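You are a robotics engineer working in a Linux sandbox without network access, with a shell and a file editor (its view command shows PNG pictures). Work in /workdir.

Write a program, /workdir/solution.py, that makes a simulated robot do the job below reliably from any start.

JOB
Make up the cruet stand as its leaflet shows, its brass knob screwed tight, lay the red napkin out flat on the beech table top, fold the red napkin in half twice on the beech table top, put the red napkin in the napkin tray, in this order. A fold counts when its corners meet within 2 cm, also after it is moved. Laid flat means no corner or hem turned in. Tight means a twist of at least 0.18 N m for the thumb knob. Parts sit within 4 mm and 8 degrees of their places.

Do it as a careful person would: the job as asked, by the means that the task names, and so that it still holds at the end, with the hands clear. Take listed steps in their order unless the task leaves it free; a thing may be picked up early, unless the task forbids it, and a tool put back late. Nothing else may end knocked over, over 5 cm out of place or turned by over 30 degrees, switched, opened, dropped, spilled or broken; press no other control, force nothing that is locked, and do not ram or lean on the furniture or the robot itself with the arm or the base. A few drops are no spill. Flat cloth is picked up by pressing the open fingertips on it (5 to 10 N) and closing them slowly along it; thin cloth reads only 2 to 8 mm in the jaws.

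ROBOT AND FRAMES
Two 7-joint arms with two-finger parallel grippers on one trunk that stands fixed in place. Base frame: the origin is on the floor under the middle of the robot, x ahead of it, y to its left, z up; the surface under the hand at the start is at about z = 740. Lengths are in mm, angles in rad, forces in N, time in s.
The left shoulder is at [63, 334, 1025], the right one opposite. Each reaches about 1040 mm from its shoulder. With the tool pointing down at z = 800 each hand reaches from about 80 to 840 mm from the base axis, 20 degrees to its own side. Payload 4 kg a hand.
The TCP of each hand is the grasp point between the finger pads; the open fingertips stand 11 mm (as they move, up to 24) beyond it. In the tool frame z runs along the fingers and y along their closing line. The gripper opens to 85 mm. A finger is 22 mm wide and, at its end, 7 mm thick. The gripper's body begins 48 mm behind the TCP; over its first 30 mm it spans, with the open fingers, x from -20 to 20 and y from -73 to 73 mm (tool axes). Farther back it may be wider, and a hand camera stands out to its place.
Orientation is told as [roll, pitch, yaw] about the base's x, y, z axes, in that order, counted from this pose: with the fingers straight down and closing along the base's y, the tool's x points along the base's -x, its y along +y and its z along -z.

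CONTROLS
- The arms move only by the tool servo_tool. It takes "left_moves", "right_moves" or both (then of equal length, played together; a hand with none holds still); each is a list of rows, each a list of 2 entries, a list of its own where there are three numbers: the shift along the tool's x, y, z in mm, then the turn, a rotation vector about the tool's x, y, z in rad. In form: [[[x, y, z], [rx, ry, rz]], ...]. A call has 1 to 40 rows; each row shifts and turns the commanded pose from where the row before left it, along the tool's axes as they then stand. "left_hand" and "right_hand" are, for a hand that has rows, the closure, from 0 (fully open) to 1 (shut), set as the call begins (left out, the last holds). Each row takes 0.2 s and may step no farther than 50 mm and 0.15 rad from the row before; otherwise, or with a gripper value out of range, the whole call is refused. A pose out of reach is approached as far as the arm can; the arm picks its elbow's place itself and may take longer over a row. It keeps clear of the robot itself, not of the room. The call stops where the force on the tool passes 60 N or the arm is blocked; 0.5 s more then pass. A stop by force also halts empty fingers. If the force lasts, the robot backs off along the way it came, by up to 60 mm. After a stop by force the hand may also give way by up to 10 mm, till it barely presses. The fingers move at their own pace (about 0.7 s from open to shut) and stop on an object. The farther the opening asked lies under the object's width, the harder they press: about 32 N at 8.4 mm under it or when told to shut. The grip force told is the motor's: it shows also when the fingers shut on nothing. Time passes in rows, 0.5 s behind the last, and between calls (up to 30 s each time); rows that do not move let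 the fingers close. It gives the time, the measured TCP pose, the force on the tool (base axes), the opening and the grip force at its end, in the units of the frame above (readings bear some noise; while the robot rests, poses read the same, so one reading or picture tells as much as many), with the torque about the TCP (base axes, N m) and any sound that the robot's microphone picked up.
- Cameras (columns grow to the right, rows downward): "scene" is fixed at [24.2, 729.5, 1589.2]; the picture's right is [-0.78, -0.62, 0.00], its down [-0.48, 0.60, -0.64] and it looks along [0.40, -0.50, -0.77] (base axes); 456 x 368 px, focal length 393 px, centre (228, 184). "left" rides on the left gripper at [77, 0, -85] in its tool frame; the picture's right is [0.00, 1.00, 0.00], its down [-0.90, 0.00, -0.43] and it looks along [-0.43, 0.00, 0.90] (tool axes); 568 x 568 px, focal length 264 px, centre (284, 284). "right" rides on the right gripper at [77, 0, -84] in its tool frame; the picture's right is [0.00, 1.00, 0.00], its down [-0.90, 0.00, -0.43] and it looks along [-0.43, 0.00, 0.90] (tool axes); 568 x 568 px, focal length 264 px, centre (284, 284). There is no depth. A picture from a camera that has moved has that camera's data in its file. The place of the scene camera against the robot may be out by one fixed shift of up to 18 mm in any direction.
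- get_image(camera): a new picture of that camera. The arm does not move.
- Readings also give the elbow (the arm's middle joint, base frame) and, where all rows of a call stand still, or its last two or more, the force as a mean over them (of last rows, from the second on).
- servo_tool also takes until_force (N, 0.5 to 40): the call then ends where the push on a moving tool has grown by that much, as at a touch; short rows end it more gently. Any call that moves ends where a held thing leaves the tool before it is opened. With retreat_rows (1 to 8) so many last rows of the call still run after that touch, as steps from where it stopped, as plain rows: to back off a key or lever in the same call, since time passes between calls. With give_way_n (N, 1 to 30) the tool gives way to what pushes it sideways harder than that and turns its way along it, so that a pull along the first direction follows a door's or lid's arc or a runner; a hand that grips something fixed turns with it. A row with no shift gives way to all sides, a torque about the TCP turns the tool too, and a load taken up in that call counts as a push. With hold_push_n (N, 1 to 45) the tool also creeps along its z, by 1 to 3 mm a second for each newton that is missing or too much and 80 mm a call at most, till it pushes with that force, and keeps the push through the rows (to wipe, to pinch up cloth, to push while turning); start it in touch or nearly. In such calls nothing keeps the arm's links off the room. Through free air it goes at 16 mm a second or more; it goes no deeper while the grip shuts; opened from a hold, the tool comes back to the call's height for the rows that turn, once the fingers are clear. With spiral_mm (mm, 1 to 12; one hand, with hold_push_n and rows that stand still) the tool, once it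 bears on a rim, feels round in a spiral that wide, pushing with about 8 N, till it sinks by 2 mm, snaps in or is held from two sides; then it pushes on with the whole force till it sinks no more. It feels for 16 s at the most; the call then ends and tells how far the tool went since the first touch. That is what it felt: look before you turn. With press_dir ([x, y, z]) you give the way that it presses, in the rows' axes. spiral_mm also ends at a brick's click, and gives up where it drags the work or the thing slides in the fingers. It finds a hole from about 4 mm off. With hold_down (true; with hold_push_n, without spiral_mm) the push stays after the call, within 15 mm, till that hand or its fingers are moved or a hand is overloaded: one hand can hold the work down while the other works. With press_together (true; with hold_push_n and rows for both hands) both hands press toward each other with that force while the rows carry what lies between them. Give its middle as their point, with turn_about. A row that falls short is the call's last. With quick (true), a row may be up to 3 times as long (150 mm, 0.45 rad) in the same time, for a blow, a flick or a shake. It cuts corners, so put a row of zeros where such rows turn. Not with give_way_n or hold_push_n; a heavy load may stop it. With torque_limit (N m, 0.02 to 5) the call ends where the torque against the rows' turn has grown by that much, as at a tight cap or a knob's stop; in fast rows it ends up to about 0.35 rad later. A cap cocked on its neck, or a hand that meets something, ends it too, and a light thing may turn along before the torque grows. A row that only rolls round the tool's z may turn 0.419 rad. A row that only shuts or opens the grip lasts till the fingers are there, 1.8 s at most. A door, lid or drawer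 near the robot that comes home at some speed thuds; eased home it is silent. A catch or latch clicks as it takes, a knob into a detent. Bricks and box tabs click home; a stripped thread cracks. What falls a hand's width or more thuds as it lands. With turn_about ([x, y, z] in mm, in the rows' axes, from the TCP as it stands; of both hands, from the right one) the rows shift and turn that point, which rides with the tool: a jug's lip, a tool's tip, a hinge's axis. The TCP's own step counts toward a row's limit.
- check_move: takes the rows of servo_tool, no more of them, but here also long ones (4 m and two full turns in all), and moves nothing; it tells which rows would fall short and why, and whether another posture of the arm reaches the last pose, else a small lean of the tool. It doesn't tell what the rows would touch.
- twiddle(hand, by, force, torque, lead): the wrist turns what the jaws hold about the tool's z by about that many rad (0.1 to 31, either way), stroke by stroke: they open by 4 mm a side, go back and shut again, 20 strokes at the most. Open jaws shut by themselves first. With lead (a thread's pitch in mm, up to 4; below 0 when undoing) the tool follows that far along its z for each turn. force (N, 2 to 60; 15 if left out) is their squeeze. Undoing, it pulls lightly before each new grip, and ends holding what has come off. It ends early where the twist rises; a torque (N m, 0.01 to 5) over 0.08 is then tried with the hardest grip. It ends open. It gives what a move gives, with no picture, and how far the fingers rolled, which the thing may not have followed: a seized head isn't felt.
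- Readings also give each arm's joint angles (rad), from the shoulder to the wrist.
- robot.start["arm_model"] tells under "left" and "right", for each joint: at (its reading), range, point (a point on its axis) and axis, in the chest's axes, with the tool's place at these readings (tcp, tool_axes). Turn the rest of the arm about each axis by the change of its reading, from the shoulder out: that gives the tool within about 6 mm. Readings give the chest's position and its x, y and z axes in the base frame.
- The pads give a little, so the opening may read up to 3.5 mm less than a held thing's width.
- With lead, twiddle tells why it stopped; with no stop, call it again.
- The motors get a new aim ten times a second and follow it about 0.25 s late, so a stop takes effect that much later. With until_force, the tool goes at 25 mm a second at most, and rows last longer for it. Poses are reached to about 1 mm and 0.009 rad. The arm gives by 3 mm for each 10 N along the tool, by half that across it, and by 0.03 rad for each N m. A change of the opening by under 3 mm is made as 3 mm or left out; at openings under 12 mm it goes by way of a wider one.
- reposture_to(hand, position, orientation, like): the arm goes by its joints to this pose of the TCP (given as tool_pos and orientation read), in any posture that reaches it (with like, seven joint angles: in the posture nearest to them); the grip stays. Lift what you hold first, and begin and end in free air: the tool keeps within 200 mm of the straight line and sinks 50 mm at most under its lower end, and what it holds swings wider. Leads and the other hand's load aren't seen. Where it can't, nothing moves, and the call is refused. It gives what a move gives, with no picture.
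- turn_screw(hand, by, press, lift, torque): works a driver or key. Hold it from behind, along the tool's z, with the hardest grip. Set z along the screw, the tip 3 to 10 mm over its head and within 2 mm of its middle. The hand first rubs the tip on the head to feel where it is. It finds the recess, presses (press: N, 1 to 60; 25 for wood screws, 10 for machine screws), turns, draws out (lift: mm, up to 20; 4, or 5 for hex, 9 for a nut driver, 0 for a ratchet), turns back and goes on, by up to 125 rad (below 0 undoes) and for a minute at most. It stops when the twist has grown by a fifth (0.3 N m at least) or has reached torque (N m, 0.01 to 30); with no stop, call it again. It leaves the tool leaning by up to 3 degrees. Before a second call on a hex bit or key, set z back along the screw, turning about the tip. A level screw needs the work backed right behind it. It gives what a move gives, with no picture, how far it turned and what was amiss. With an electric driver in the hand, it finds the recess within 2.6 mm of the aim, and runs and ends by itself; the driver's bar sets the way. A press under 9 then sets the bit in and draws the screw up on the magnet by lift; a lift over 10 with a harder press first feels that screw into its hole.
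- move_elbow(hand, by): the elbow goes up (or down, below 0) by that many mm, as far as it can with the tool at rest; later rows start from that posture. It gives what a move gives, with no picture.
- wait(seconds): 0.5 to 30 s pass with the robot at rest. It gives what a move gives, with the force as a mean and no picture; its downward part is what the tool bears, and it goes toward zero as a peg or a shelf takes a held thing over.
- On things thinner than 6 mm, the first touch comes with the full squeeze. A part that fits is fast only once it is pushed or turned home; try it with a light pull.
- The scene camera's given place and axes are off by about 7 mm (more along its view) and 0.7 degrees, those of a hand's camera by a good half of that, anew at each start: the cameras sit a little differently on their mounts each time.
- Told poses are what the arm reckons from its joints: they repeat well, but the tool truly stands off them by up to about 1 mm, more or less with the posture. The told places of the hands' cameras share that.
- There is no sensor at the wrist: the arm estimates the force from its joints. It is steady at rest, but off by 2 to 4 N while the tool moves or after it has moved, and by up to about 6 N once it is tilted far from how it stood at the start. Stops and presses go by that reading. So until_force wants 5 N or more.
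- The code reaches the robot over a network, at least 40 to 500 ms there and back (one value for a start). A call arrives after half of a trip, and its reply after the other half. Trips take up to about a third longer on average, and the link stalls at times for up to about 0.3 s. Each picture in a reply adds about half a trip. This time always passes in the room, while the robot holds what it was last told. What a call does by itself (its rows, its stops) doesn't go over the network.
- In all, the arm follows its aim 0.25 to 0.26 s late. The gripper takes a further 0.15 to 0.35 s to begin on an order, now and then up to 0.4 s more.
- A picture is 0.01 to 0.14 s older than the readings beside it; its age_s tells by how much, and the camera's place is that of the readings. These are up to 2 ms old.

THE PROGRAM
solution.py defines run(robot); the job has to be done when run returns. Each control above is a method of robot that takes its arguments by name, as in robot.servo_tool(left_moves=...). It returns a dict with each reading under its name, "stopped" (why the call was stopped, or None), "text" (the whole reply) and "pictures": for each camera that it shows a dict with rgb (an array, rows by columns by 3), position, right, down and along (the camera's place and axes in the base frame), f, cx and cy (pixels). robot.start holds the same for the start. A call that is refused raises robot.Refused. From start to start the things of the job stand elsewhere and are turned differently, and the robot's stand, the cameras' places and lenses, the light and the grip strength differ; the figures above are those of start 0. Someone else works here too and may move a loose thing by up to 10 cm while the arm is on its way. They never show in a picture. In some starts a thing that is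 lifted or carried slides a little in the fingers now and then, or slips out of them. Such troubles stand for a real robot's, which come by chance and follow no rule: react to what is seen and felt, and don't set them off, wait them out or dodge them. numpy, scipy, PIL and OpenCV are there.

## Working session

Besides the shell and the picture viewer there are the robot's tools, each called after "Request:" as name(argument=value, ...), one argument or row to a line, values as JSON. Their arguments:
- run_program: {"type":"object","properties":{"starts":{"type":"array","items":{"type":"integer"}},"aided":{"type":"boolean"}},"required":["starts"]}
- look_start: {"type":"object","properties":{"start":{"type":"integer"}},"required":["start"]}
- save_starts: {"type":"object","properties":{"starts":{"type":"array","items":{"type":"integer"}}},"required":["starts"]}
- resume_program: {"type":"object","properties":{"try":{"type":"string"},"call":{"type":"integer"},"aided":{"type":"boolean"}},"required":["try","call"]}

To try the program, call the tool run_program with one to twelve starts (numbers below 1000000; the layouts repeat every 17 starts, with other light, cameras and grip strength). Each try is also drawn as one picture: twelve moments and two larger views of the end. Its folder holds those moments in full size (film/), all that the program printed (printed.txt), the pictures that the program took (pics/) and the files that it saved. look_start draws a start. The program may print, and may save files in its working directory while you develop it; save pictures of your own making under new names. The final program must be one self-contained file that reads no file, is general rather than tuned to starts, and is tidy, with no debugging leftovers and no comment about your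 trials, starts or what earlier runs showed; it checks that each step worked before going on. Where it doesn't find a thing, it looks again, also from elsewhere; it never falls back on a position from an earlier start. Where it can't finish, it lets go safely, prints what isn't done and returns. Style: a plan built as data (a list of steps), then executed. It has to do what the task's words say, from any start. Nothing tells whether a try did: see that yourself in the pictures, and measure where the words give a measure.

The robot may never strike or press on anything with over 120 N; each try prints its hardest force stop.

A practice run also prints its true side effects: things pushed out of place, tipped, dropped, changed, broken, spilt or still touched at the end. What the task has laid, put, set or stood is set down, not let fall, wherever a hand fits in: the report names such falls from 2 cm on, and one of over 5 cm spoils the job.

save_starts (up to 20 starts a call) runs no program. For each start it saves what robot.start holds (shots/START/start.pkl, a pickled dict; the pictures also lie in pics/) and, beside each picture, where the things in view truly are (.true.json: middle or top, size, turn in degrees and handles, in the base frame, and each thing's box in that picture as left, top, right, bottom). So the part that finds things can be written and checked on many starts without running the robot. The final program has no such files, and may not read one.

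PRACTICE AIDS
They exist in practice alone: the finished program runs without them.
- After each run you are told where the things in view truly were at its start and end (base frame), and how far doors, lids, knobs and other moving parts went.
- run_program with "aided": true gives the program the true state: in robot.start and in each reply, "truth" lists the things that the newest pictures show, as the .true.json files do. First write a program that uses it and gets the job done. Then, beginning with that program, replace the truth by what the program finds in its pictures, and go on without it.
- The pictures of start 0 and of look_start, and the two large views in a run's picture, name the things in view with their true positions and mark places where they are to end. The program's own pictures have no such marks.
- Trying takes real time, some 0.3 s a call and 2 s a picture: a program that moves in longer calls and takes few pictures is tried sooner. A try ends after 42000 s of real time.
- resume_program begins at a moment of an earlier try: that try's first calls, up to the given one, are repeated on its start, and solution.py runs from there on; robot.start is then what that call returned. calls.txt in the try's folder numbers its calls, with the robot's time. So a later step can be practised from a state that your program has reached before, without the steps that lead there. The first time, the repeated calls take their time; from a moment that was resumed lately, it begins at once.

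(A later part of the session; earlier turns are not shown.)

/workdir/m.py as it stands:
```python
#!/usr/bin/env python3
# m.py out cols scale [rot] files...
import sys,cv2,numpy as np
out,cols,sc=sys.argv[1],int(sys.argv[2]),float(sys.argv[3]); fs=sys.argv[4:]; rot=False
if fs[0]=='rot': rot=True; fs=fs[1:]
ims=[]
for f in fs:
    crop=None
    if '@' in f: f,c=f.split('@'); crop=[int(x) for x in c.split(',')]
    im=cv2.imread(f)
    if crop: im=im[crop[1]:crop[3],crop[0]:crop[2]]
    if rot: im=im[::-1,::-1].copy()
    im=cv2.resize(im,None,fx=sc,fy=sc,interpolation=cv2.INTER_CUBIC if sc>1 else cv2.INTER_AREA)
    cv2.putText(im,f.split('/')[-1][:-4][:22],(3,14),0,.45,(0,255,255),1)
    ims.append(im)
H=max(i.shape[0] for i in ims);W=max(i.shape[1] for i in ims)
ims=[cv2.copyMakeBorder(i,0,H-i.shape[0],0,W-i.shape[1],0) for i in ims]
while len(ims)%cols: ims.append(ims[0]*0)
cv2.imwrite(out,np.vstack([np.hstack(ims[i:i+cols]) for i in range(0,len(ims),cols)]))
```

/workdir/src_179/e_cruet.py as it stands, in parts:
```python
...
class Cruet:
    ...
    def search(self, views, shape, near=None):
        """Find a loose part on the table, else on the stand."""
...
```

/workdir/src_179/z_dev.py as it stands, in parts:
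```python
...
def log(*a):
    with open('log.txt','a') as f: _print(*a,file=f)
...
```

Request:
run_program(
  starts=[106,107,108,110,114,118,119,120,122,129,130,132],
  aided=true,
)

```text
start 106: the program ran to its end; ended at 1698 s after 708 calls; force stops 0; side effects: tt napkin is still touched; picture: runs/179_start106/film.png
truly, at the start (base frame, mm): cruet stand middle [565.0, 253.0, 803.0], turned -69.0 degrees; handle post middle [418.0, 491.0, 796.0], turned -93.0 degrees; salt shaker middle [400.0, 207.0, 778.0], turned 45.0 degrees; pepper shaker middle [279.0, 488.0, 778.0], turned 118.0 degrees; sesame oil cruet middle [468.0, 397.0, 784.0], turned -160.0 degrees; rice vinegar cruet middle [373.0, 306.0, 784.0], turned 91.0 degrees; thumb knob middle [345.0, 537.0, 756.0], turned 165.0 degrees; red napkin middle [661.0, -243.0, 770.0], its own corners [[610.0, -124.0, 759.0], [573.0, -307.0, 756.0], [730.0, -357.0, 757.0], [742.0, -178.0, 757.0]], 32% lying open; beech table top top [598.0, 50.0, 740.0], turned -90.0 degrees; napkin tray top [408.0, -270.0, 745.0], turned -90.0 degrees; napkin tray middle [408.0, -270.0, 754.0], turned -90.0 degrees; leaflet middle [800.0, 292.0, 873.0], turned -86.0 degrees; peg board middle [389.0, 492.0, 755.0], turned -93.0 degrees; linen basket middle [659.0, -244.0, 758.0], turned -95.0 degrees
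truly, at the end (base frame, mm): cruet stand middle [570.0, 442.0, 803.0], turned -63.0 degrees; handle post middle [570.0, 442.0, 810.0], turned -78.0 degrees; salt shaker middle [517.0, 459.0, 790.0], turned 35.0 degrees; pepper shaker middle [553.0, 390.0, 790.0], turned -154.0 degrees; sesame oil cruet middle [587.0, 495.0, 796.0], turned 92.0 degrees; rice vinegar cruet middle [623.0, 425.0, 796.0], turned -122.0 degrees; thumb knob middle [570.0, 442.0, 865.0], turned 165.0 degrees; red napkin middle [287.0, 85.0, 795.0], its own corners [[296.0, 212.0, 885.0], [274.0, 227.0, 673.0], [249.0, -67.0, 656.0], [295.0, -24.0, 883.0]], 31% lying open; beech table top top [598.0, 50.0, 740.0], turned -90.0 degrees; napkin tray middle [408.0, -270.0, 754.0], turned -90.0 degrees; peg board middle [390.0, 492.0, 755.0], turned -93.0 degrees
All steps are done.

start 107: the program ran to its end; ended at 1609 s after 778 calls; force stops 0; side effects: tt napkin is still touched; picture: runs/179_start107/film.png
truly, at the start (base frame, mm): cruet stand middle [660.0, 368.0, 803.0], turned 120.0 degrees; handle post middle [409.0, 408.0, 796.0], turned -94.0 degrees; salt shaker middle [703.0, 171.0, 778.0], turned -126.0 degrees; pepper shaker middle [574.0, 91.0, 778.0], turned 171.0 degrees; sesame oil cruet middle [377.0, 173.0, 784.0], turned -54.0 degrees; rice vinegar cruet middle [369.0, 282.0, 784.0], turned -117.0 degrees; thumb knob middle [306.0, 410.0, 751.0], turned -31.0 degrees; red napkin middle [753.0, -267.0, 770.0], its own corners [[737.0, -138.0, 759.0], [651.0, -304.0, 756.0], [788.0, -395.0, 757.0], [850.0, -227.0, 757.0]], 32% lying open; beech table top top [648.0, 0.0, 740.0], turned -90.0 degrees; napkin tray top [458.0, -320.0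, 745.0], turned -90.0 degrees; peg board middle [379.0, 410.0, 755.0], turned -94.0 degrees; napkin tray middle [458.0, -320.0, 754.0], turned -90.0 degrees; leaflet middle [885.0, 261.0, 873.0], turned -90.0 degrees
truly, at the end (base frame, mm): cruet stand middle [660.0, 368.0, 803.0], turned 120.0 degrees; handle post middle [660.0, 369.0, 810.0], turned -83.0 degrees; salt shaker middle [713.0, 353.0, 790.0], turned 39.0 degrees; pepper shaker middle [675.0, 422.0, 790.0], turned 66.0 degrees; sesame oil cruet middle [647.0, 315.0, 796.0], turned 13.0 degrees; rice vinegar cruet middle [607.0, 382.0, 796.0], turned -109.0 degrees; thumb knob middle [660.0, 368.0, 865.0], turned -49.0 degrees; red napkin middle [536.0, 70.0, 742.0], its own corners [[386.0, 242.0, 741.0], [390.0, -78.0, 741.0], [612.0, -76.0, 741.0], [613.0, 206.0, 741.0]], 82% lying open; beech table top top [648.0, 0.0, 740.0], turned -90.0 degrees; linen basket middle [751.0, -267.0, 758.0], turned -111.0 degrees; leaflet middle [885.0, 261.0, 873.0], turned -90.0 degrees; napkin tray middle [458.0, -320.0, 754.0], turned -90.0 degrees; peg board middle [380.0, 410.0, 755.0], turned -95.0 degrees
All steps are done.

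start 108: the program ran to its end; ended at 1552 s after 828 calls; force stops 0; side effects: tt napkin is still touched; picture: runs/179_start108/film.png
truly, at the start (base frame, mm): cruet stand middle [614.0, 238.0, 803.0], turned -89.0 degrees; handle post middle [415.0, 352.0, 796.0], turned -95.0 degrees; salt shaker middle [335.0, 126.0, 778.0], turned -148.0 degrees; pepper shaker middle [453.0, 258.0, 778.0], turned 80.0 degrees; sesame oil cruet middle [471.0, 168.0, 784.0], turned 32.0 degrees; rice vinegar cruet middle [530.0, 38.0, 784.0], turned -152.0 degrees; thumb knob middle [401.0, 398.0, 751.0], turned -5.0 degrees; red napkin middle [812.0, -315.0, 770.0], its own corners [[823.0, -185.0, 759.0], [705.0, -331.0, 756.0], [821.0, -448.0, 757.0], [915.0, -295.0, 757.0]], 32% lying open; beech table top top [648.0, -50.0, 740.0], turned -90.0 degrees; napkin tray top [458.0, -370.0, 745.0], turned -90.0 degrees; peg board middle [385.0, 355.0, 755.0], turned -95.0 degrees; napkin tray middle [458.0, -370.0, 754.0], turned -90.0 degrees; leaflet middle [868.0, 215.0, 873.0], turned -89.0 degrees
truly, at the end (base frame, mm): cruet stand middle [611.0, 345.0, 803.0], turned -89.0 degrees; salt shaker middle [571.0, 384.0, 790.0], turned 134.0 degrees; pepper shaker middle [572.0, 306.0, 790.0], turned 126.0 degrees; red napkin middle [512.0, 21.0, 948.0], its own corners [[460.0, 153.0, 1069.0], [474.0, -95.0, 1066.0], [509.0, -134.0, 804.0], [514.0, 160.0, 807.0]], 15% lying open; beech table top top [648.0, -50.0, 740.0], turned -90.0 degrees; napkin tray top [458.0, -370.0, 745.0], turned -90.0 degrees; peg board middle [384.0, 355.0, 755.0], turned -95.0 degrees
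All steps are done.
Trouble with 'fold1': the fingers did not take the corners cleanly

start 110: the program ran to its end; ended at 1610 s after 769 calls; force stops 0; side effects: tt napkin is still touched; picture: runs/179_start110/film.png
truly, at the start (base frame, mm): cruet stand middle [722.0, 333.0, 803.0], turned 86.0 degrees; handle post middle [576.0, 414.0, 796.0], turned -94.0 degrees; salt shaker middle [560.0, 324.0, 778.0], turned 139.0 degrees; pepper shaker middle [465.0, 137.0, 778.0], turned -166.0 degrees; sesame oil cruet middle [462.0, 338.0, 784.0], turned 166.0 degrees; rice vinegar cruet middle [605.0, 94.0, 784.0], turned 30.0 degrees; thumb knob middle [544.0, 172.0, 751.0], turned 118.0 degrees; red napkin middle [842.0, -280.0, 770.0], its own corners [[729.0, -217.0, 759.0], [812.0, -384.0, 756.0], [966.0, -328.0, 757.0], [867.0, -178.0, 757.0]], 32% lying open; beech table top top [748.0, 0.0, 740.0], turned -90.0 degrees; napkin tray top [558.0, -320.0, 745.0], turned -90.0 degrees; peg board middle [546.0, 416.0, 755.0], turned -94.0 degrees; napkin tray middle [558.0, -320.0, 754.0], turned -90.0 degrees
truly, at the end (base frame, mm): cruet stand middle [727.0, 390.0, 803.0], turned 86.0 degrees; handle post middle [727.0, 390.0, 810.0], turned -90.0 degrees; salt shaker middle [763.0, 349.0, 790.0], turned -79.0 degrees; pepper shaker middle [768.0, 427.0, 790.0], turned 52.0 degrees; sesame oil cruet middle [686.0, 353.0, 796.0], turned -134.0 degrees; rice vinegar cruet middle [690.0, 431.0, 796.0], turned -22.0 degrees; thumb knob middle [727.0, 390.0, 865.0], turned 130.0 degrees; red napkin middle [638.0, 67.0, 742.0], its own corners [[489.0, 237.0, 741.0], [486.0, -77.0, 744.0], [709.0, -94.0, 741.0], [713.0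, 219.0, 741.0]], 83% lying open; beech table top top [748.0, 0.0, 740.0], turned -90.0 degrees; napkin tray top [558.0, -320.0, 745.0], turned -90.0 degrees; linen basket middle [841.0, -282.0, 758.0], turned -57.0 degrees; leaflet middle [972.0, 216.0, 873.0], turned -92.0 degrees; peg board middle [546.0, 416.0, 755.0], turned -94.0 degrees; napkin tray middle [558.0, -320.0, 754.0], turned -90.0 degrees
All steps are done.

start 114: the program ran to its end; ended at 1648 s after 735 calls; force stops 0; side effects: tt napkin is still touched; picture: runs/179_start114/film.png
truly, at the start (base frame, mm): cruet stand middle [590.0, 251.0, 803.0], turned -155.0 degrees; handle post middle [467.0, 420.0, 796.0], turned -74.0 degrees; salt shaker middle [394.0, 246.0, 778.0], turned 158.0 degrees; pepper shaker middle [336.0, 480.0, 778.0], turned 87.0 degrees; sesame oil cruet middle [319.0, 317.0, 784.0], turned 26.0 degrees; rice vinegar cruet middle [383.0, 64.0, 784.0], turned -24.0 degrees; thumb knob middle [335.0, 191.0, 751.0], turned 137.0 degrees; red napkin middle [719.0, -308.0, 770.0], its own corners [[713.0, -179.0, 759.0], [615.0, -338.0, 756.0], [746.0, -439.0, 757.0], [819.0, -275.0, 757.0]], 32% lying open; beech table top top [598.0, 0.0, 740.0], turned -90.0 degrees; napkin tray top [408.0, -320.0, 745.0], turned -90.0 degrees; napkin tray middle [408.0, -320.0, 754.0], turned -90.0 degrees; peg board middle [438.0, 412.0, 755.0], turned -74.0 degrees
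truly, at the end (base frame, mm): cruet stand middle [605.0, 396.0, 803.0], turned -164.0 degrees; handle post middle [605.0, 396.0, 810.0], turned -90.0 degrees; salt shaker middle [631.0, 445.0, 790.0], turned 38.0 degrees; pepper shaker middle [556.0, 423.0, 790.0], turned 58.0 degrees; sesame oil cruet middle [654.0, 369.0, 796.0], turned -176.0 degrees; rice vinegar cruet middle [578.0, 348.0, 796.0], turned 36.0 degrees; thumb knob middle [605.0, 396.0, 865.0], turned 74.0 degrees; red napkin middle [541.0, 75.0, 743.0], its own corners [[408.0, 251.0, 744.0], [625.0, 193.0, 741.0], [619.0, -96.0, 741.0], [393.0, -56.0, 741.0]], 78% lying open; beech table top top [598.0, 0.0, 740.0], turned -90.0 degrees; napkin tray top [408.0, -320.0, 745.0], turned -90.0 degrees; leaflet middle [816.0, 255.0, 873.0], turned -95.0 degrees; linen basket middle [717.0, -308.0, 758.0], turned -115.0 degrees; peg board middle [438.0, 412.0, 755.0], turned -74.0 degrees; napkin tray middle [408.0, -320.0, 754.0], turned -90.0 degrees
Trouble with 'screw the knob down': the knob is not screwed down tight
All steps are done.
Trouble with 'flat': the napkin is not in the right hand

start 118: the program ran to its end; ended at 1557 s after 819 calls; force stops 0; side effects: tt napkin is still touched; picture: runs/179_start118/film.png
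truly, at the start (base frame, mm): cruet stand middle [702.0, 249.0, 803.0], turned -81.0 degrees; handle post middle [561.0, 331.0, 796.0], turned -88.0 degrees; salt shaker middle [431.0, 137.0, 778.0], turned -94.0 degrees; pepper shaker middle [549.0, 237.0, 778.0], turned -71.0 degrees; sesame oil cruet middle [449.0, 38.0, 784.0], turned 39.0 degrees; rice vinegar cruet middle [577.0, 98.0, 784.0], turned 77.0 degrees; thumb knob middle [634.0, 85.0, 751.0], turned -90.0 degrees; red napkin middle [793.0, -384.0, 770.0], its own corners [[738.0, -266.0, 759.0], [707.0, -451.0, 756.0], [866.0, -495.0, 757.0], [872.0, -315.0, 757.0]], 31% lying open; beech table top top [748.0, -100.0, 740.0], turned -90.0 degrees; napkin tray top [558.0, -420.0, 745.0], turned -90.0 degrees; napkin tray middle [558.0, -420.0, 754.0], turned -90.0 degrees; peg board middle [531.0, 330.0, 755.0], turned -88.0 degrees; linen basket middle [791.0, -385.0, 758.0], turned -93.0 degrees
truly, at the end (base frame, mm): cruet stand middle [705.0, 296.0, 803.0], turned -85.0 degrees; pepper shaker middle [669.0, 253.0, 790.0], turned -26.0 degrees; red napkin middle [596.0, 29.0, 1010.0], its own corners [[673.0, 15.0, 855.0], [610.0, 133.0, 1008.0], [512.0, 79.0, 920.0], [561.0, -124.0, 1085.0]], 29% lying open; beech table top top [748.0, -100.0, 740.0], turned -90.0 degrees; napkin tray top [558.0, -420.0, 745.0], turned -90.0 degrees; peg board middle [531.0, 330.0, 755.0], turned -88.0 degrees
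Trouble with 'put the salt shaker in its well': stopped in row 3 (left hand): the held thing left the tool; the commanded pose is now the measured one
All steps are done.
Trouble with 'flat': the napkin is not in the left hand

start 119: the program ran to its end; ended at 1696 s after 740 calls; force stops 0; side effects: tt napkin is still touched; picture: runs/179_start119/film.png
truly, at the start (base frame, mm): cruet stand middle [625.0, 358.0, 803.0], turned -108.0 degrees; handle post middle [487.0, 543.0, 796.0], turned -90.0 degrees; salt shaker middle [344.0, 370.0, 778.0], turned -42.0 degrees; pepper shaker middle [376.0, 288.0, 778.0], turned 62.0 degrees; sesame oil cruet middle [481.0, 378.0, 784.0], turned -110.0 degrees; rice vinegar cruet middle [376.0, 443.0, 784.0], turned -11.0 degrees; thumb knob middle [441.0, 585.0, 751.0], turned -153.0 degrees; red napkin middle [765.0, -213.0, 770.0], its own corners [[749.0, -84.0, 759.0], [663.0, -251.0, 756.0], [801.0, -341.0, 757.0], [862.0, -172.0, 757.0]], 32% lying open; beech table top top [648.0, 100.0, 740.0], turned -90.0 degrees; napkin tray top [458.0, -220.0, 745.0], turned -90.0 degrees; napkin tray middle [458.0, -220.0, 754.0], turned -90.0 degrees; peg board middle [457.0, 543.0, 755.0], turned -90.0 degrees; linen basket middle [764.0, -213.0, 758.0], turned -111.0 degrees; leaflet middle [848.0, 332.0, 873.0], turned -89.0 degrees
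truly, at the end (base frame, mm): cruet stand middle [621.0, 495.0, 803.0], turned -112.0 degrees; handle post middle [622.0, 495.0, 810.0], turned -72.0 degrees; salt shaker middle [600.0, 547.0, 790.0], turned -105.0 degrees; pepper shaker middle [570.0, 474.0, 790.0], turned 119.0 degrees; sesame oil cruet middle [671.0, 516.0, 796.0], turned 88.0 degrees; rice vinegar cruet middle [643.0, 445.0, 796.0], turned 106.0 degrees; thumb knob middle [621.0, 495.0, 865.0], turned -127.0 degrees; red napkin middle [482.0, 127.0, 755.0], its own corners [[540.0, 248.0, 787.0], [346.0, 293.0, 741.0], [333.0, -25.0, 741.0], [545.0, 17.0, 781.0]], 79% lying open; beech table top top [648.0, 100.0, 740.0], turned -90.0 degrees; napkin tray top [458.0, -220.0, 745.0], turned -90.0 degrees; napkin tray middle [458.0, -220.0, 754.0], turned -90.0 degrees; leaflet middle [848.0, 332.0, 873.0], turned -89.0 degrees; linen basket middle [764.0, -212.0, 758.0], turned -111.0 degrees; peg board middle [457.0, 543.0, 755.0], turned -90.0 degrees
Trouble with 'put the pepper shaker in its well': the pepper shaker has turned in the fingers
All steps are done.

start 120: the program ran to its end; ended at 1570 s after 741 calls; force stops 0; side effects: tt napkin is still touched; picture: runs/179_start120/film.png
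truly, at the start (base frame, mm): cruet stand middle [659.0, 187.0, 803.0], turned -142.0 degrees; handle post middle [492.0, 449.0, 796.0], turned -94.0 degrees; salt shaker middle [414.0, 209.0, 778.0], turned 176.0 degrees; pepper shaker middle [530.0, 344.0, 778.0], turned -1.0 degrees; sesame oil cruet middle [402.0, 363.0, 784.0], turned -102.0 degrees; rice vinegar cruet middle [408.0, 119.0, 784.0], turned 19.0 degrees; thumb knob middle [589.0, 456.0, 751.0], turned 152.0 degrees; red napkin middle [741.0, -240.0, 770.0], its own corners [[677.0, -126.0, 759.0], [661.0, -313.0, 756.0], [822.0, -345.0, 757.0], [815.0, -165.0, 757.0]], 33% lying open; beech table top top [698.0, 50.0, 740.0], turned -90.0 degrees; napkin tray top [508.0, -270.0, 745.0], turned -90.0 degrees; napkin tray middle [508.0, -270.0, 754.0], turned -90.0 degrees; linen basket middle [740.0, -241.0, 758.0], turned -89.0 degrees; peg board middle [462.0, 451.0, 755.0], turned -94.0 degrees; splash collar middle [473.0, -565.0, 753.0], turned -90.0 degrees
truly, at the end (base frame, mm): cruet stand middle [660.0, 445.0, 803.0], turned -151.0 degrees; handle post middle [660.0, 446.0, 810.0], turned -105.0 degrees; salt shaker middle [675.0, 500.0, 790.0], turned 62.0 degrees; pepper shaker middle [607.0, 460.0, 790.0], turned -17.0 degrees; sesame oil cruet middle [714.0, 430.0, 796.0], turned 69.0 degrees; rice vinegar cruet middle [646.0, 391.0, 796.0], turned 93.0 degrees; thumb knob middle [660.0, 445.0, 865.0], turned 105.0 degrees; red napkin middle [577.0, 103.0, 744.0], its own corners [[652.0, -10.0, 747.0], [450.0, -57.0, 748.0], [424.0, 251.0, 742.0], [650.0, 211.0, 749.0]], 77% lying open; beech table top top [698.0, 50.0, 740.0], turned -90.0 degrees; napkin tray top [508.0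, -270.0, 745.0], turned -90.0 degrees; leaflet middle [898.0, 199.0, 873.0], turned -91.0 degrees; linen basket middle [739.0, -241.0, 758.0], turned -89.0 degrees; napkin tray middle [508.0, -270.0, 754.0], turned -90.0 degrees; peg board middle [461.0, 451.0, 755.0], turned -94.0 degrees
All steps are done.

start 122: the program ran to its end; ended at 1409 s after 772 calls; force stops 0; side effects: none; picture: runs/179_start122/film.png
truly, at the start (base frame, mm): cruet stand middle [580.0, 233.0, 803.0], turned 65.0 degrees; handle post middle [446.0, 401.0, 796.0], turned -91.0 degrees; salt shaker middle [618.0, 411.0, 778.0], turned 162.0 degrees; pepper shaker middle [351.0, 205.0, 778.0], turned 147.0 degrees; sesame oil cruet middle [357.0, 575.0, 784.0], turned 18.0 degrees; rice vinegar cruet middle [540.0, 532.0, 784.0], turned 27.0 degrees; thumb knob middle [414.0, 284.0, 751.0], turned 123.0 degrees; red napkin middle [733.0, -199.0, 770.0], its own corners [[739.0, -69.0, 759.0], [627.0, -219.0, 756.0], [747.0, -331.0, 757.0], [835.0, -174.0, 757.0]], 32% lying open; beech table top top [598.0, 100.0, 740.0], turned -90.0 degrees; napkin tray top [408.0, -220.0, 745.0], turned -90.0 degrees; peg board middle [416.0, 402.0, 755.0], turned -91.0 degrees; napkin tray middle [408.0, -220.0, 754.0], turned -90.0 degrees; linen basket middle [732.0, -199.0, 758.0], turned -121.0 degrees; leaflet middle [807.0, 312.0, 873.0], turned -86.0 degrees
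truly, at the end (base frame, mm): cruet stand middle [583.0, 490.0, 803.0], turned 65.0 degrees; handle post middle [583.0, 489.0, 810.0], turned -99.0 degrees; salt shaker middle [602.0, 438.0, 790.0], turned -85.0 degrees; pepper shaker middle [635.0, 508.0, 790.0], turned -17.0 degrees; sesame oil cruet middle [531.0, 471.0, 796.0], turned 71.0 degrees; rice vinegar cruet middle [564.0, 541.0, 796.0], turned -47.0 degrees; thumb knob middle [583.0, 490.0, 865.0], turned 107.0 degrees; red napkin middle [357.0, 130.0, 748.0], its own corners [[314.0, -3.0, 750.0], [396.0, 177.0, 743.0], [336.0, 326.0, 741.0], [465.0, 118.0, 742.0]], 32% lying open; beech table top top [598.0, 100.0, 740.0], turned -90.0 degrees; napkin tray top [408.0, -220.0, 745.0], turned -90.0 degrees; napkin tray middle [408.0, -220.0, 754.0], turned -90.0 degrees; peg board middle [416.0, 402.0, 755.0], turned -91.0 degrees; linen basket middle [719.0, -206.0, 758.0], turned -126.0 degrees
All steps are done.
Trouble with 'flat': the fingers do not get hold of the napkin

start 129: the program ran to its end; ended at 1714 s after 843 calls; force stops 0; side effects: tt napkin is still touched; picture: runs/179_start129/film.png
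truly, at the start (base frame, mm): cruet stand middle [633.0, 317.0, 803.0], turned -4.0 degrees; handle post middle [464.0, 329.0, 796.0], turned -92.0 degrees; salt shaker middle [339.0, 191.0, 778.0], turned -53.0 degrees; pepper shaker middle [556.0, 151.0, 778.0], turned -170.0 degrees; sesame oil cruet middle [529.0, 69.0, 784.0], turned -12.0 degrees; rice vinegar cruet middle [448.0, 1.0, 784.0], turned 9.0 degrees; thumb knob middle [353.0, 390.0, 751.0], turned -68.0 degrees; red napkin middle [722.0, -320.0, 770.0], its own corners [[682.0, -197.0, 759.0], [629.0, -377.0, 756.0], [782.0, -439.0, 757.0], [809.0, -262.0, 757.0]], 32% lying open; beech table top top [648.0, -50.0, 740.0], turned -90.0 degrees; napkin tray top [458.0, -370.0, 745.0], turned -90.0 degrees; peg board middle [434.0, 330.0, 755.0], turned -92.0 degrees; napkin tray middle [458.0, -370.0, 754.0], turned -90.0 degrees; linen basket middle [721.0, -321.0, 758.0], turned -100.0 degrees; leaflet middle [869.0, 173.0, 873.0], turned -87.0 degrees
truly, at the end (base frame, mm): cruet stand middle [631.0, 346.0, 803.0], turned -5.0 degrees; handle post middle [631.0, 346.0, 810.0], turned -90.0 degrees; salt shaker middle [588.0, 310.0, 790.0], turned -16.0 degrees; pepper shaker middle [666.0, 303.0, 790.0], turned -43.0 degrees; sesame oil cruet middle [595.0, 388.0, 796.0], turned -80.0 degrees; rice vinegar cruet middle [674.0, 381.0, 796.0], turned -134.0 degrees; thumb knob middle [631.0, 346.0, 865.0], turned 27.0 degrees; red napkin middle [384.0, 36.0, 746.0], its own corners [[302.0, 217.0, 759.0], [466.0, -4.0, 741.0], [378.0, -172.0, 751.0], [508.0, 93.0, 741.0]], 46% lying open; beech table top top [648.0, -50.0, 740.0], turned -90.0 degrees; napkin tray top [458.0, -370.0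, 745.0], turned -90.0 degrees; peg board middle [434.0, 330.0, 755.0], turned -92.0 degrees; napkin tray middle [458.0, -370.0, 754.0], turned -90.0 degrees; linen basket middle [721.0, -315.0, 758.0], turned -101.0 degrees
Trouble with 'start the knob on the thread': the thumb knob has turned in the fingers
All steps are done.

start 130: the program ran to its end; ended at 1593 s after 769 calls; force stops 0; side effects: tt napkin is still touched; picture: runs/179_start130/film.png
truly, at the start (base frame, mm): cruet stand middle [611.0, 259.0, 803.0], turned -75.0 degrees; handle post middle [358.0, 446.0, 796.0], turned -90.0 degrees; salt shaker middle [397.0, 312.0, 778.0], turned -30.0 degrees; pepper shaker middle [563.0, 85.0, 778.0], turned 154.0 degrees; sesame oil cruet middle [321.0, 279.0, 784.0], turned -99.0 degrees; rice vinegar cruet middle [333.0, 134.0, 784.0], turned 38.0 degrees; thumb knob middle [450.0, 394.0, 751.0], turned -83.0 degrees; red napkin middle [721.0, -228.0, 770.0], its own corners [[686.0, -103.0, 759.0], [625.0, -281.0, 756.0], [775.0, -350.0, 757.0], [810.0, -174.0, 757.0]], 32% lying open; beech table top top [598.0, 0.0, 740.0], turned -90.0 degrees; napkin tray top [408.0, -320.0, 745.0], turned -90.0 degrees; napkin tray middle [408.0, -320.0, 754.0], turned -90.0 degrees; linen basket middle [719.0, -229.0, 758.0], turned -102.0 degrees; peg board middle [328.0, 446.0, 755.0], turned -90.0 degrees; leaflet middle [827.0, 230.0, 873.0], turned -90.0 degrees
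truly, at the end (base frame, mm): cruet stand middle [616.0, 393.0, 803.0], turned -75.0 degrees; handle post middle [615.0, 394.0, 810.0], turned -89.0 degrees; salt shaker middle [567.0, 421.0, 790.0], turned -36.0 degrees; pepper shaker middle [588.0, 345.0, 790.0], turned -147.0 degrees; sesame oil cruet middle [644.0, 442.0, 796.0], turned 126.0 degrees; rice vinegar cruet middle [662.0, 366.0, 796.0], turned -142.0 degrees; thumb knob middle [616.0, 393.0, 865.0], turned -107.0 degrees; red napkin middle [543.0, 126.0, 743.0], its own corners [[411.0, 306.0, 745.0], [381.0, -8.0, 742.0], [610.0, -33.0, 741.0], [611.0, 251.0, 742.0]], 78% lying open; beech table top top [598.0, 0.0, 740.0], turned -90.0 degrees; leaflet middle [827.0, 230.0, 873.0], turned -90.0 degrees; linen basket middle [719.0, -229.0, 758.0], turned -102.0 degrees; peg board middle [328.0, 446.0, 755.0], turned -90.0 degrees; napkin tray middle [408.0, -320.0, 754.0], turned -90.0 degrees
All steps are done.

start 132: the program ran to its end; ended at 1483 s after 705 calls; force stops 0; side effects: tt napkin is still touched; picture: runs/179_start132/film.png
truly, at the start (base frame, mm): cruet stand middle [671.0, 417.0, 803.0], turned 101.0 degrees; handle post middle [466.0, 494.0, 796.0], turned -102.0 degrees; salt shaker middle [585.0, 541.0, 778.0], turned -48.0 degrees; pepper shaker middle [565.0, 174.0, 778.0], turned 53.0 degrees; sesame oil cruet middle [415.0, 179.0, 784.0], turned 151.0 degrees; rice vinegar cruet middle [404.0, 423.0, 784.0], turned 0.0 degrees; thumb knob middle [404.0, 589.0, 751.0], turned 107.0 degrees; red napkin middle [766.0, -114.0, 770.0], its own corners [[735.0, 12.0, 759.0], [669.0, -163.0, 756.0], [816.0, -238.0, 757.0], [857.0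, -63.0, 757.0]], 32% lying open; beech table top top [698.0, 100.0, 740.0], turned -90.0 degrees; napkin tray top [508.0, -220.0, 745.0], turned -90.0 degrees; peg board middle [436.0, 500.0, 755.0], turned -102.0 degrees; napkin tray middle [508.0, -220.0, 754.0], turned -90.0 degrees
truly, at the end (base frame, mm): cruet stand middle [672.0, 501.0, 803.0], turned 100.0 degrees; handle post middle [672.0, 501.0, 810.0], turned -79.0 degrees; salt shaker middle [717.0, 469.0, 790.0], turned 95.0 degrees; pepper shaker middle [704.0, 546.0, 790.0], turned -73.0 degrees; sesame oil cruet middle [640.0, 455.0, 796.0], turned -157.0 degrees; rice vinegar cruet middle [627.0, 532.0, 796.0], turned -30.0 degrees; thumb knob middle [672.0, 501.0, 865.0], turned 103.0 degrees; red napkin middle [601.0, 206.0, 747.0], its own corners [[430.0, 119.0, 743.0], [636.0, 72.0, 763.0], [602.0, 317.0, 741.0], [566.0, 338.0, 746.0]], 53% lying open; beech table top top [698.0, 100.0, 740.0], turned -90.0 degrees; linen basket middle [764.0, -115.0, 758.0], turned -104.0 degrees; leaflet middle [921.0, 282.0, 873.0], turned -86.0 degrees; peg board middle [436.0, 500.0, 755.0], turned -102.0 degrees; napkin tray middle [508.0, -220.0, 754.0], turned -90.0 degrees
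All steps are done.
Trouble with 'flat': the napkin is not in the left hand
Trouble with 'flat': the napkin is not in the right hand
Trouble with 'flat': the napkin is not in the right hand
Trouble with 'flat': the napkin is not in the right hand
```

```bash
cd /workdir; cat > sq.py <<'E'
import re,glob,sys
for f in sorted(glob.glob(f'/workdir/runs/{sys.argv[1]}_*/log.txt')):
    o=[]
    for l in open(f):
        if m:=re.match(r'>> look call (\d+).*open (\S+)',l): o.append(f'{float(m[2])*100:.0f}')
        elif m:=re.match(r'>>   flaws ([1-9])',l): o[-1]+='f'*int(m[1])
        elif m:=re.match(r'>>   taut(\d+)',l): o.append('t'+m[1])
        elif l.startswith('>>   missed'): o.append('m')
        elif m:=re.match(r'>> RESULT(\d) (\d+)',l): o.append(f'[R{m[1]}={m[2]}]')
        elif m:=re.match(r'>> == (flat|fold2): True call (\d+) real (\d+)',l): o.append(f'<{m[1]} #{m[2]} {m[3]}min>')
        elif m:=re.match(r'!! (?:FAILED|LETGO) (.*)',l): o.append('{'+m[1].replace('the ','')[:52]+'}')
    print(f.split('/')[3][-3:],*o)
E
python3 sq.py 179; python3 m.py v/a.png 9 0.5 $(ls runs/179_start{107,119,130}/s0[3-9]*look.png runs/179_start{107,119,130}/s1[01]*look.png | sort)
```

```text
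106 32 m 46 t236 75 t231 81 t232 84 t233 83 t357 51 m m t248 87 t232 84 t232 77 t232
107 32 41 t328 61 t211 95f t229 87 t228 81 t228 84 t228 83 m t214 80 t230 86 t229 87 t228 82 t228 81 t228
108 32 53 t265 67 m t228 81 m t213 93f m t243 96 <flat #489 26min> {fold1 509 fingers did not take corners cleanly} 95 <flat #522 27min> t230 [R1=33] 50 t205 70 m t228 99ff m t229 83 m t229 81 m t213 94f
110 32 47 t308 56 t228 91 t230 81 t216 83 m t229 84 t197 84 t200 76 t214 83 t229 78 m t228 87 t229
114 {screw knob down 107 knob is not screwed down tight} 32 46 m m t227 79 m t213 78 t232 85 t231 69 t181 87 m {flat 592 napkin is not in right hand} 32 m t305 66 t212 83 t214
118 {put salt shaker in its well 205 stopped in row 3 (le} 31 40 t321 57 t235 82 t215 86 {flat 477 napkin is not in left hand} 40 m t218 59 t266 66 t230 83 m t214 81 t231 86 t218 81 t241 82
119 {put pepper shaker in its well 193 pepper shaker has } 32 m m 50 t319 59 t219 85 t232 84 t231 81 t202 80 t230 66 t216 83 t231 79 t230
120 33 41 t274 65 t229 89 t228 84 t229 81 t229 79 t228 82 t212 78 t321 41 t349 54 t213 60 t231
122 32 m m m m {flat 308 fingers do not get hold of napkin} 33 63 t332 58 m t347 47 t196 49 t376 42 t223 43 t212 47 t214 39 t333 35 t327 35 t315 32
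129 {start knob on thread 131 thumb knob has turned in fi} 32 m 47 t310 56 m t217 94ff t231 81 t231 80 t231 80 t226 77 m t213 88 t227 88 t213 82 t327
130 32 43 t308 57 t221 88 m t262 83 t228 83 t252 62 m t230 84 t229 80 t229 84 m t227 76 t230
132 32 43 t322 {flat 313 napkin is not in left hand} 38 m {flat 357 napkin is not in right hand} 38 m {flat 408 napkin is not in right hand} 39 {flat 452 napkin is not in right hand} 35 t379 45 t343 49 t248 84 t231 84 t232 77 t310
```

View /workdir/v/a.png

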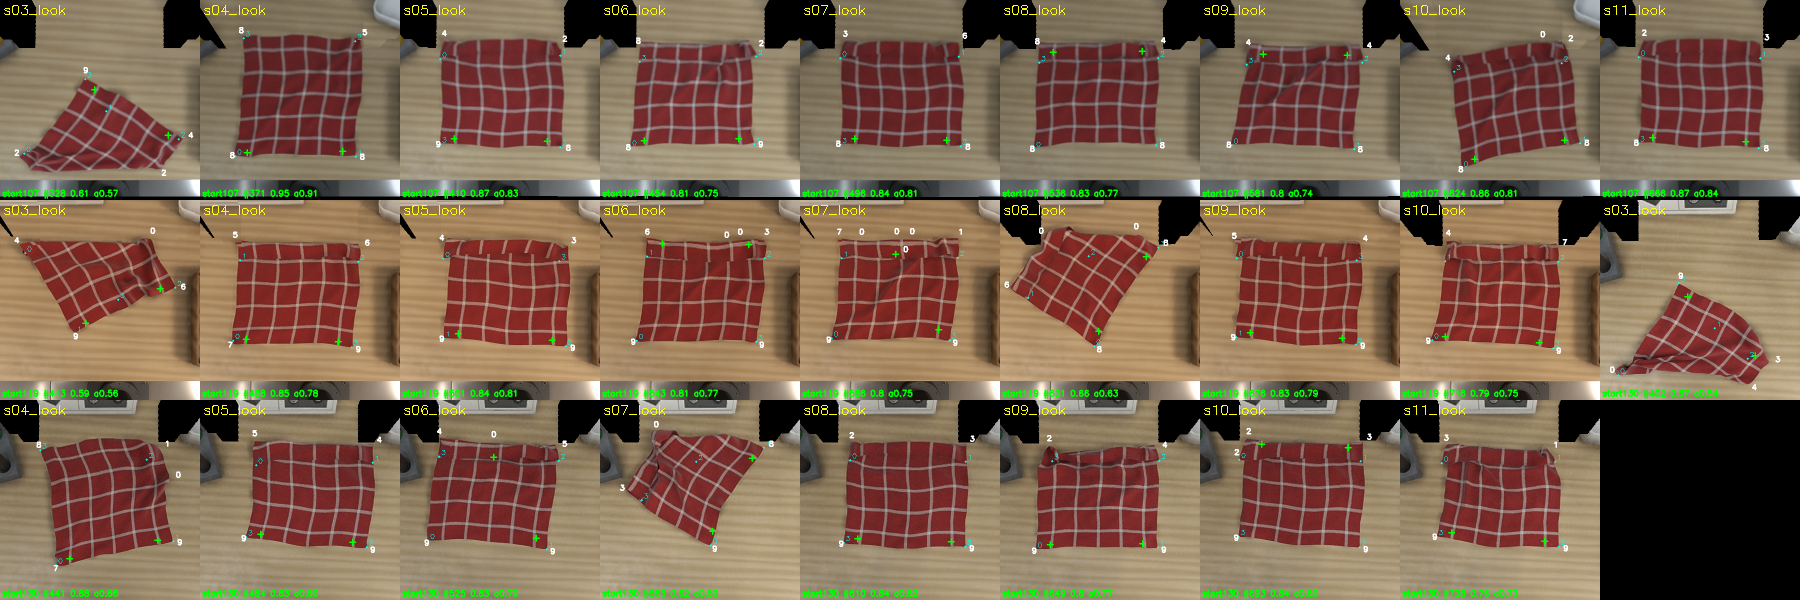

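```bash
cd /workdir; for s in 106 108 110 114 118 122 130 132; do echo $s $(grep -h "missed" runs/179_start$s/log.txt | sed "s/>>   missed//; s/[(),']//g; s/eft//; s/ight//") "| grip" $(grep -h " w2\.[0-9] g" runs/179_start$s/log.txt | tail -1 | grep -o "g[0-9.]* "); done; grep -h "pinched\|not in the" runs/179_start132/log.txt runs/179_start114/log.txt runs/179_start118/log.txt | grep -B1 "not in the" | sed 's/, /,/g; s/#\([0-9]*\) .*tips/\1/' | cut -c1-100; python3 m.py v/a.png 11 0.42 $(ls runs/179_start122/s0*look.png runs/179_start122/s1[01]*look.png) $(ls runs/179_start132/s*look.png | head -11) $(ls runs/179_start108/s*look.png runs/179_start108/s*strip.png | sort | tail -11)
```

```text
106 r 0.0 r 0.0 r 0.0 | grip g21.6 g21.8
108 l 0.0 l 0.0 l 0.0 l 0.0 l 0.0 r 0.0 l 0.0 | grip g26.2 g20.6
110 l 0.0 r 0.0 | grip g14.8 g16.6
114 l 10.9 l 4.8 l 0.0 r 0.0 l 0.0 | grip g22.6 g18.7
118 l 0.0 l 0.0 | grip g34.0 g33.2
122 r 0.0 r 0.0 r 0.0 r 0.0 r 0.0 | grip g23.3 g23.4
130 l 0.0 l 0.0 l 0.0 | grip g33.4 g29.3
132 r 0.0 r 0.0 | grip g27.6 g28.0
>>   pinched  307 [([398,377,755],10.0),([510,134,743],2.0)]
!! FAILED flat 313 the napkin is not in the left hand
>>   pinched  354 [([443,375,744],2.4),([592,235,744],1.2)]
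!! FAILED flat 357 the napkin is not in the right hand
>>   pinched  404 [([431,369,757],4.0),([497,199,742],1.6)]
!! FAILED flat 408 the napkin is not in the right hand
>>   pinched  449 [([453,388,741],2.4),([474,181,742],0.8)]
!! FAILED flat 452 the napkin is not in the right hand
--
>>   pinched  589 [([594,180,742],1.5),([596,-47,750],3.6)]
!! FAILED flat 592 the napkin is not in the right hand
--
>>   pinched  474 [([491,123,755],2.0),([497,-101,743],2.0)]
!! FAILED flat 477 the napkin is not in the left hand
```

View /workdir/v/a.png

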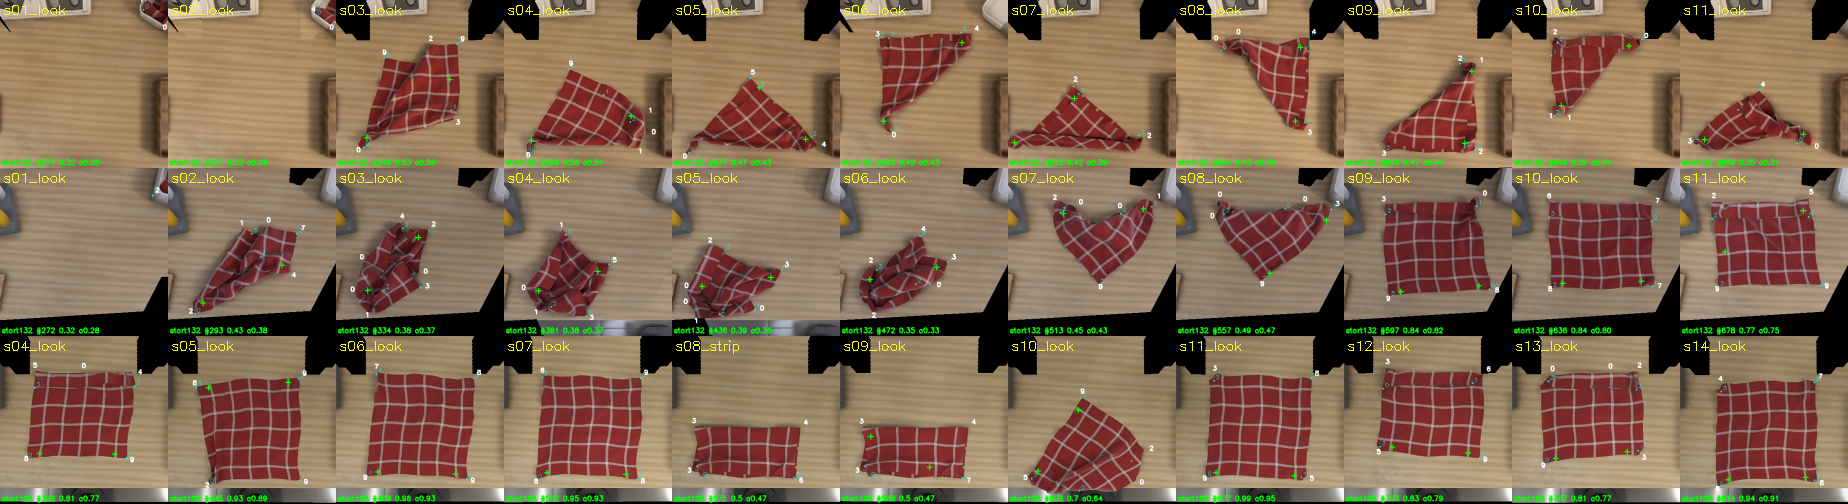

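```bash
cd /workdir && python3 - <<'E'
import re,glob,numpy as np,collections
P=r'([LR])(\d+) \[([-\d.]+), ([-\d.]+), ([-\d.]+)\] \[.*?\] q\[.*?\] F\[(-?\d+), (-?\d+), (-?\d+)\] w([\d.]+)'
R=[];W=[]
for f in sorted(glob.glob('/workdir/runs/17[79]*/log.txt')+glob.glob('/workdir/runs/169*/log.txt')):
    H={'L':[],'R':[]}; lastp=None
    for l in open(f):
        for m in re.finditer(P,l):
            h=H[m[1]]; h.append((int(m[2]),float(m[5]),int(m[8]),float(m[9])))
            if len(h)>3 and h[-2][0]==7 and 46<h[-2][3]<50 and h[-1][0]==3 and h[-2][1]<785: R.append((h[-2][2]-h[-3][2],h[-2][1],h[-1][3],h[-2][2],h[-1][1]))
        if m:=re.search(r'>>   pinched.*tips \[\(.*?\], ([\d.]+)\), \(.*?\], ([\d.]+)\)',l): lastp=[[float(m[1]),0],[float(m[2]),0]]; W+=lastp
        if m:=re.search(r'not in the (left|right) hand',l):
            if lastp: lastp[m[1]=='right'][1]=1
        if 'unpinched' in l: lastp=None
R=np.array(R); W=np.array(W)
for name,c,bins in(('dF',0,[-5,2,3,4,5,6,7,8,20]),('F',3,[-5,3,4,5,6,7,8,20]),('z',1,[750,760,761,762,763,764,766,770,790])):
    print(name,*[f'{a}:{(R[m,2]<0.6).sum()}/{m.sum()}' for a,b in zip(bins,bins[1:]) for m in [(R[:,c]>=a)&(R[:,c]<b)]])
bins=[0,1,1.4,1.7,1.9,2.4,3.2,5,30]; print('lost by width',*[f'{a}:{W[m,1].sum():.0f}/{m.sum()}' for a,b in zip(bins,bins[1:]) for m in [(W[:,0]>=a)&(W[:,0]<b)]])
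E
python3 sq.py 177 | cut -c1-200; python3 sq.py 169 | cut -c1-130
```

```text
103 {put post over rod 40 stopped in row 2 (left hand): h} 33 43 m t305 65 t228 94f t230 98 <flat #456 24min> t229 [R1=15] {fold2 560 left hand cannot reach [406. -81. 785.]} {check1 574 corners of na
104 {put rice vinegar cruet in its well 133 rice vinegar } {put rice vinegar cruet in its well 184 rice vinegar } {put rice vinegar cruet in its well 234 rice vinegar }
105 32 49 t321 53 m t186 81 t228 94f t229 99 <flat #474 28min> t229 [R1=6] {fold2 541 left hand cannot reach [233. 285. 834.]} [R1=12] {fold2 563 left hand cannot reach [235. 286. 834.]} 51 t239 93 t2
106 32 m m 44 t259 70 t231 97f t229 99f t230 100f m t231 99f t233 100f t322 74 t231 95f t232
107 32 m {flat 287 stopped in row 1 (right hand): force on too} 32 52 t253 73 t228 96 <flat #406 22min> t213 {fold1 443 fingers took too much or too little of cor} 97 <flat #455 25min> t229 [R1=21] {f
108 32 57 t259 79 m t231 98 <flat #383 20min> m t230 [R1=31] 51 m t265 100 <flat #489 26min> m {fold1 514 fingers did not take corners cleanly} 99 <flat #526 28min> m t230 [R1=15] {fold2 620 corner do
109 32 44 t307 65 t316 61 t231 96ff t231 98f t231 98f t231 99f t231 98f t231 98f t231 98f t231 98f t231 98f t231 100 <flat #774 47min> t231
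110 32 37 t317 56 t252 {flat 389 napkin is not in left hand} 94fff t230 94 t229 98f t229 97 <flat #526 29min> t216 {fold1 565 fingers took too much or too little of cor} 91 t230 100 <flat #619 35min> 
111 32 46 t311 60 t230 96 <flat #432 23min> t230 [R1=53] 51 m t231 46 t230 46 t229 49 t250 36 t241 43
114 32 41 t287 61 t228 95 <flat #385 21min> t229 [R1=11] {fold2 467 left hand cannot reach [244. 304. 834.]} {check1 486 corners of napkin do not meet} [R1=15] {fold2 535 corner does not jut over tabl
115 32 38 m t276 59 t228 92f t228 89 t228 94 t229 98 <flat #528 34min> t229 [R1=11] {fold2 608 right hand cannot reach [433. 380. 773.]} [R1=16] {fold2 668 corner does not jut over table's edge} 41 t2
118 31 44 t309 59 t227 97f t229 98f t230 95ff t230 96fff t230 93fff t321 61 t228 90 t228 94fff t227 97ff t197 97ff t225 92fff m
100 31 47 t293 61 t229 90 t229 94ff 90 m t212 89 t228 96f 94f t229 90 t212 98f
101 31 43 t294 60 t178 91 t228 96f 94f t213 97f 92ff t200 92f m 87 t317 62 t180 88 t228
102 32 52 t377 50 t218 91 t231 91 t228 94 t233 94f m 89 t235 84 t233 93ff 91 t231 89 t227 95fff
t91 32 62 t252 95 <flat #338 18min> m {fold1 366 fingers did not take corners cleanly} 97f m 89 t231 100 <flat #466 27min> {fold1 
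t92 32 42 t309 62 t229 86 t215 96f 91 m t248 97f m 96 t231 99 <flat #585 34min> m t232 [R1=18] <fold2 #703 43min> [R2=32] [R3=30]
t93 32 46 t308 57 t214 93 t246 97f 89 t230 97 <flat #523 27min> {fold1 543 napkin is not in right hand} 44 t276 46 t260 {flat 655 
t94 32 48 t319 60 t213 97f m 93ff t213 98f 95ff m t229 97f m 95f m t214 90 m t213
t95 32 47 m t304 64 t228 96f 94 t228 98 <flat #529 27min> t229 [R1=8] <fold2 #637 34min> [R2=42] [R3=53] 29 24 29 27
t96 {put sesame oil cruet in its well 155 stopped in row } 32 m m 36 t341 70 t249 63 t230 96 <flat #485 27min> t217 {fold1 521 fin
t97 {put sesame oil cruet in its well 166 sesame oil crue} {put sesame oil cruet in its well 226 sesame oil crue} {put sesame oil 
t98 32 53 m m t315 61 t231 96ff m 90 t231 97 <flat #478 25min> t231 [R1=11] <fold2 #585 31min> [R2=44] [R3=57] 28 29 42 t247 47 t2
t99 {put pepper shaker in its well 175 pepper shaker is n} 32 48 t231 66 t198 77 t219 77 t259 54 t231 98f 96 <flat #586 32min> t23Traceback (most recent call last):
  File "<stdin>", line 16, in <module>
IndexError: too many indices for array: array is 1-dimensional, but 2 were indexed
```

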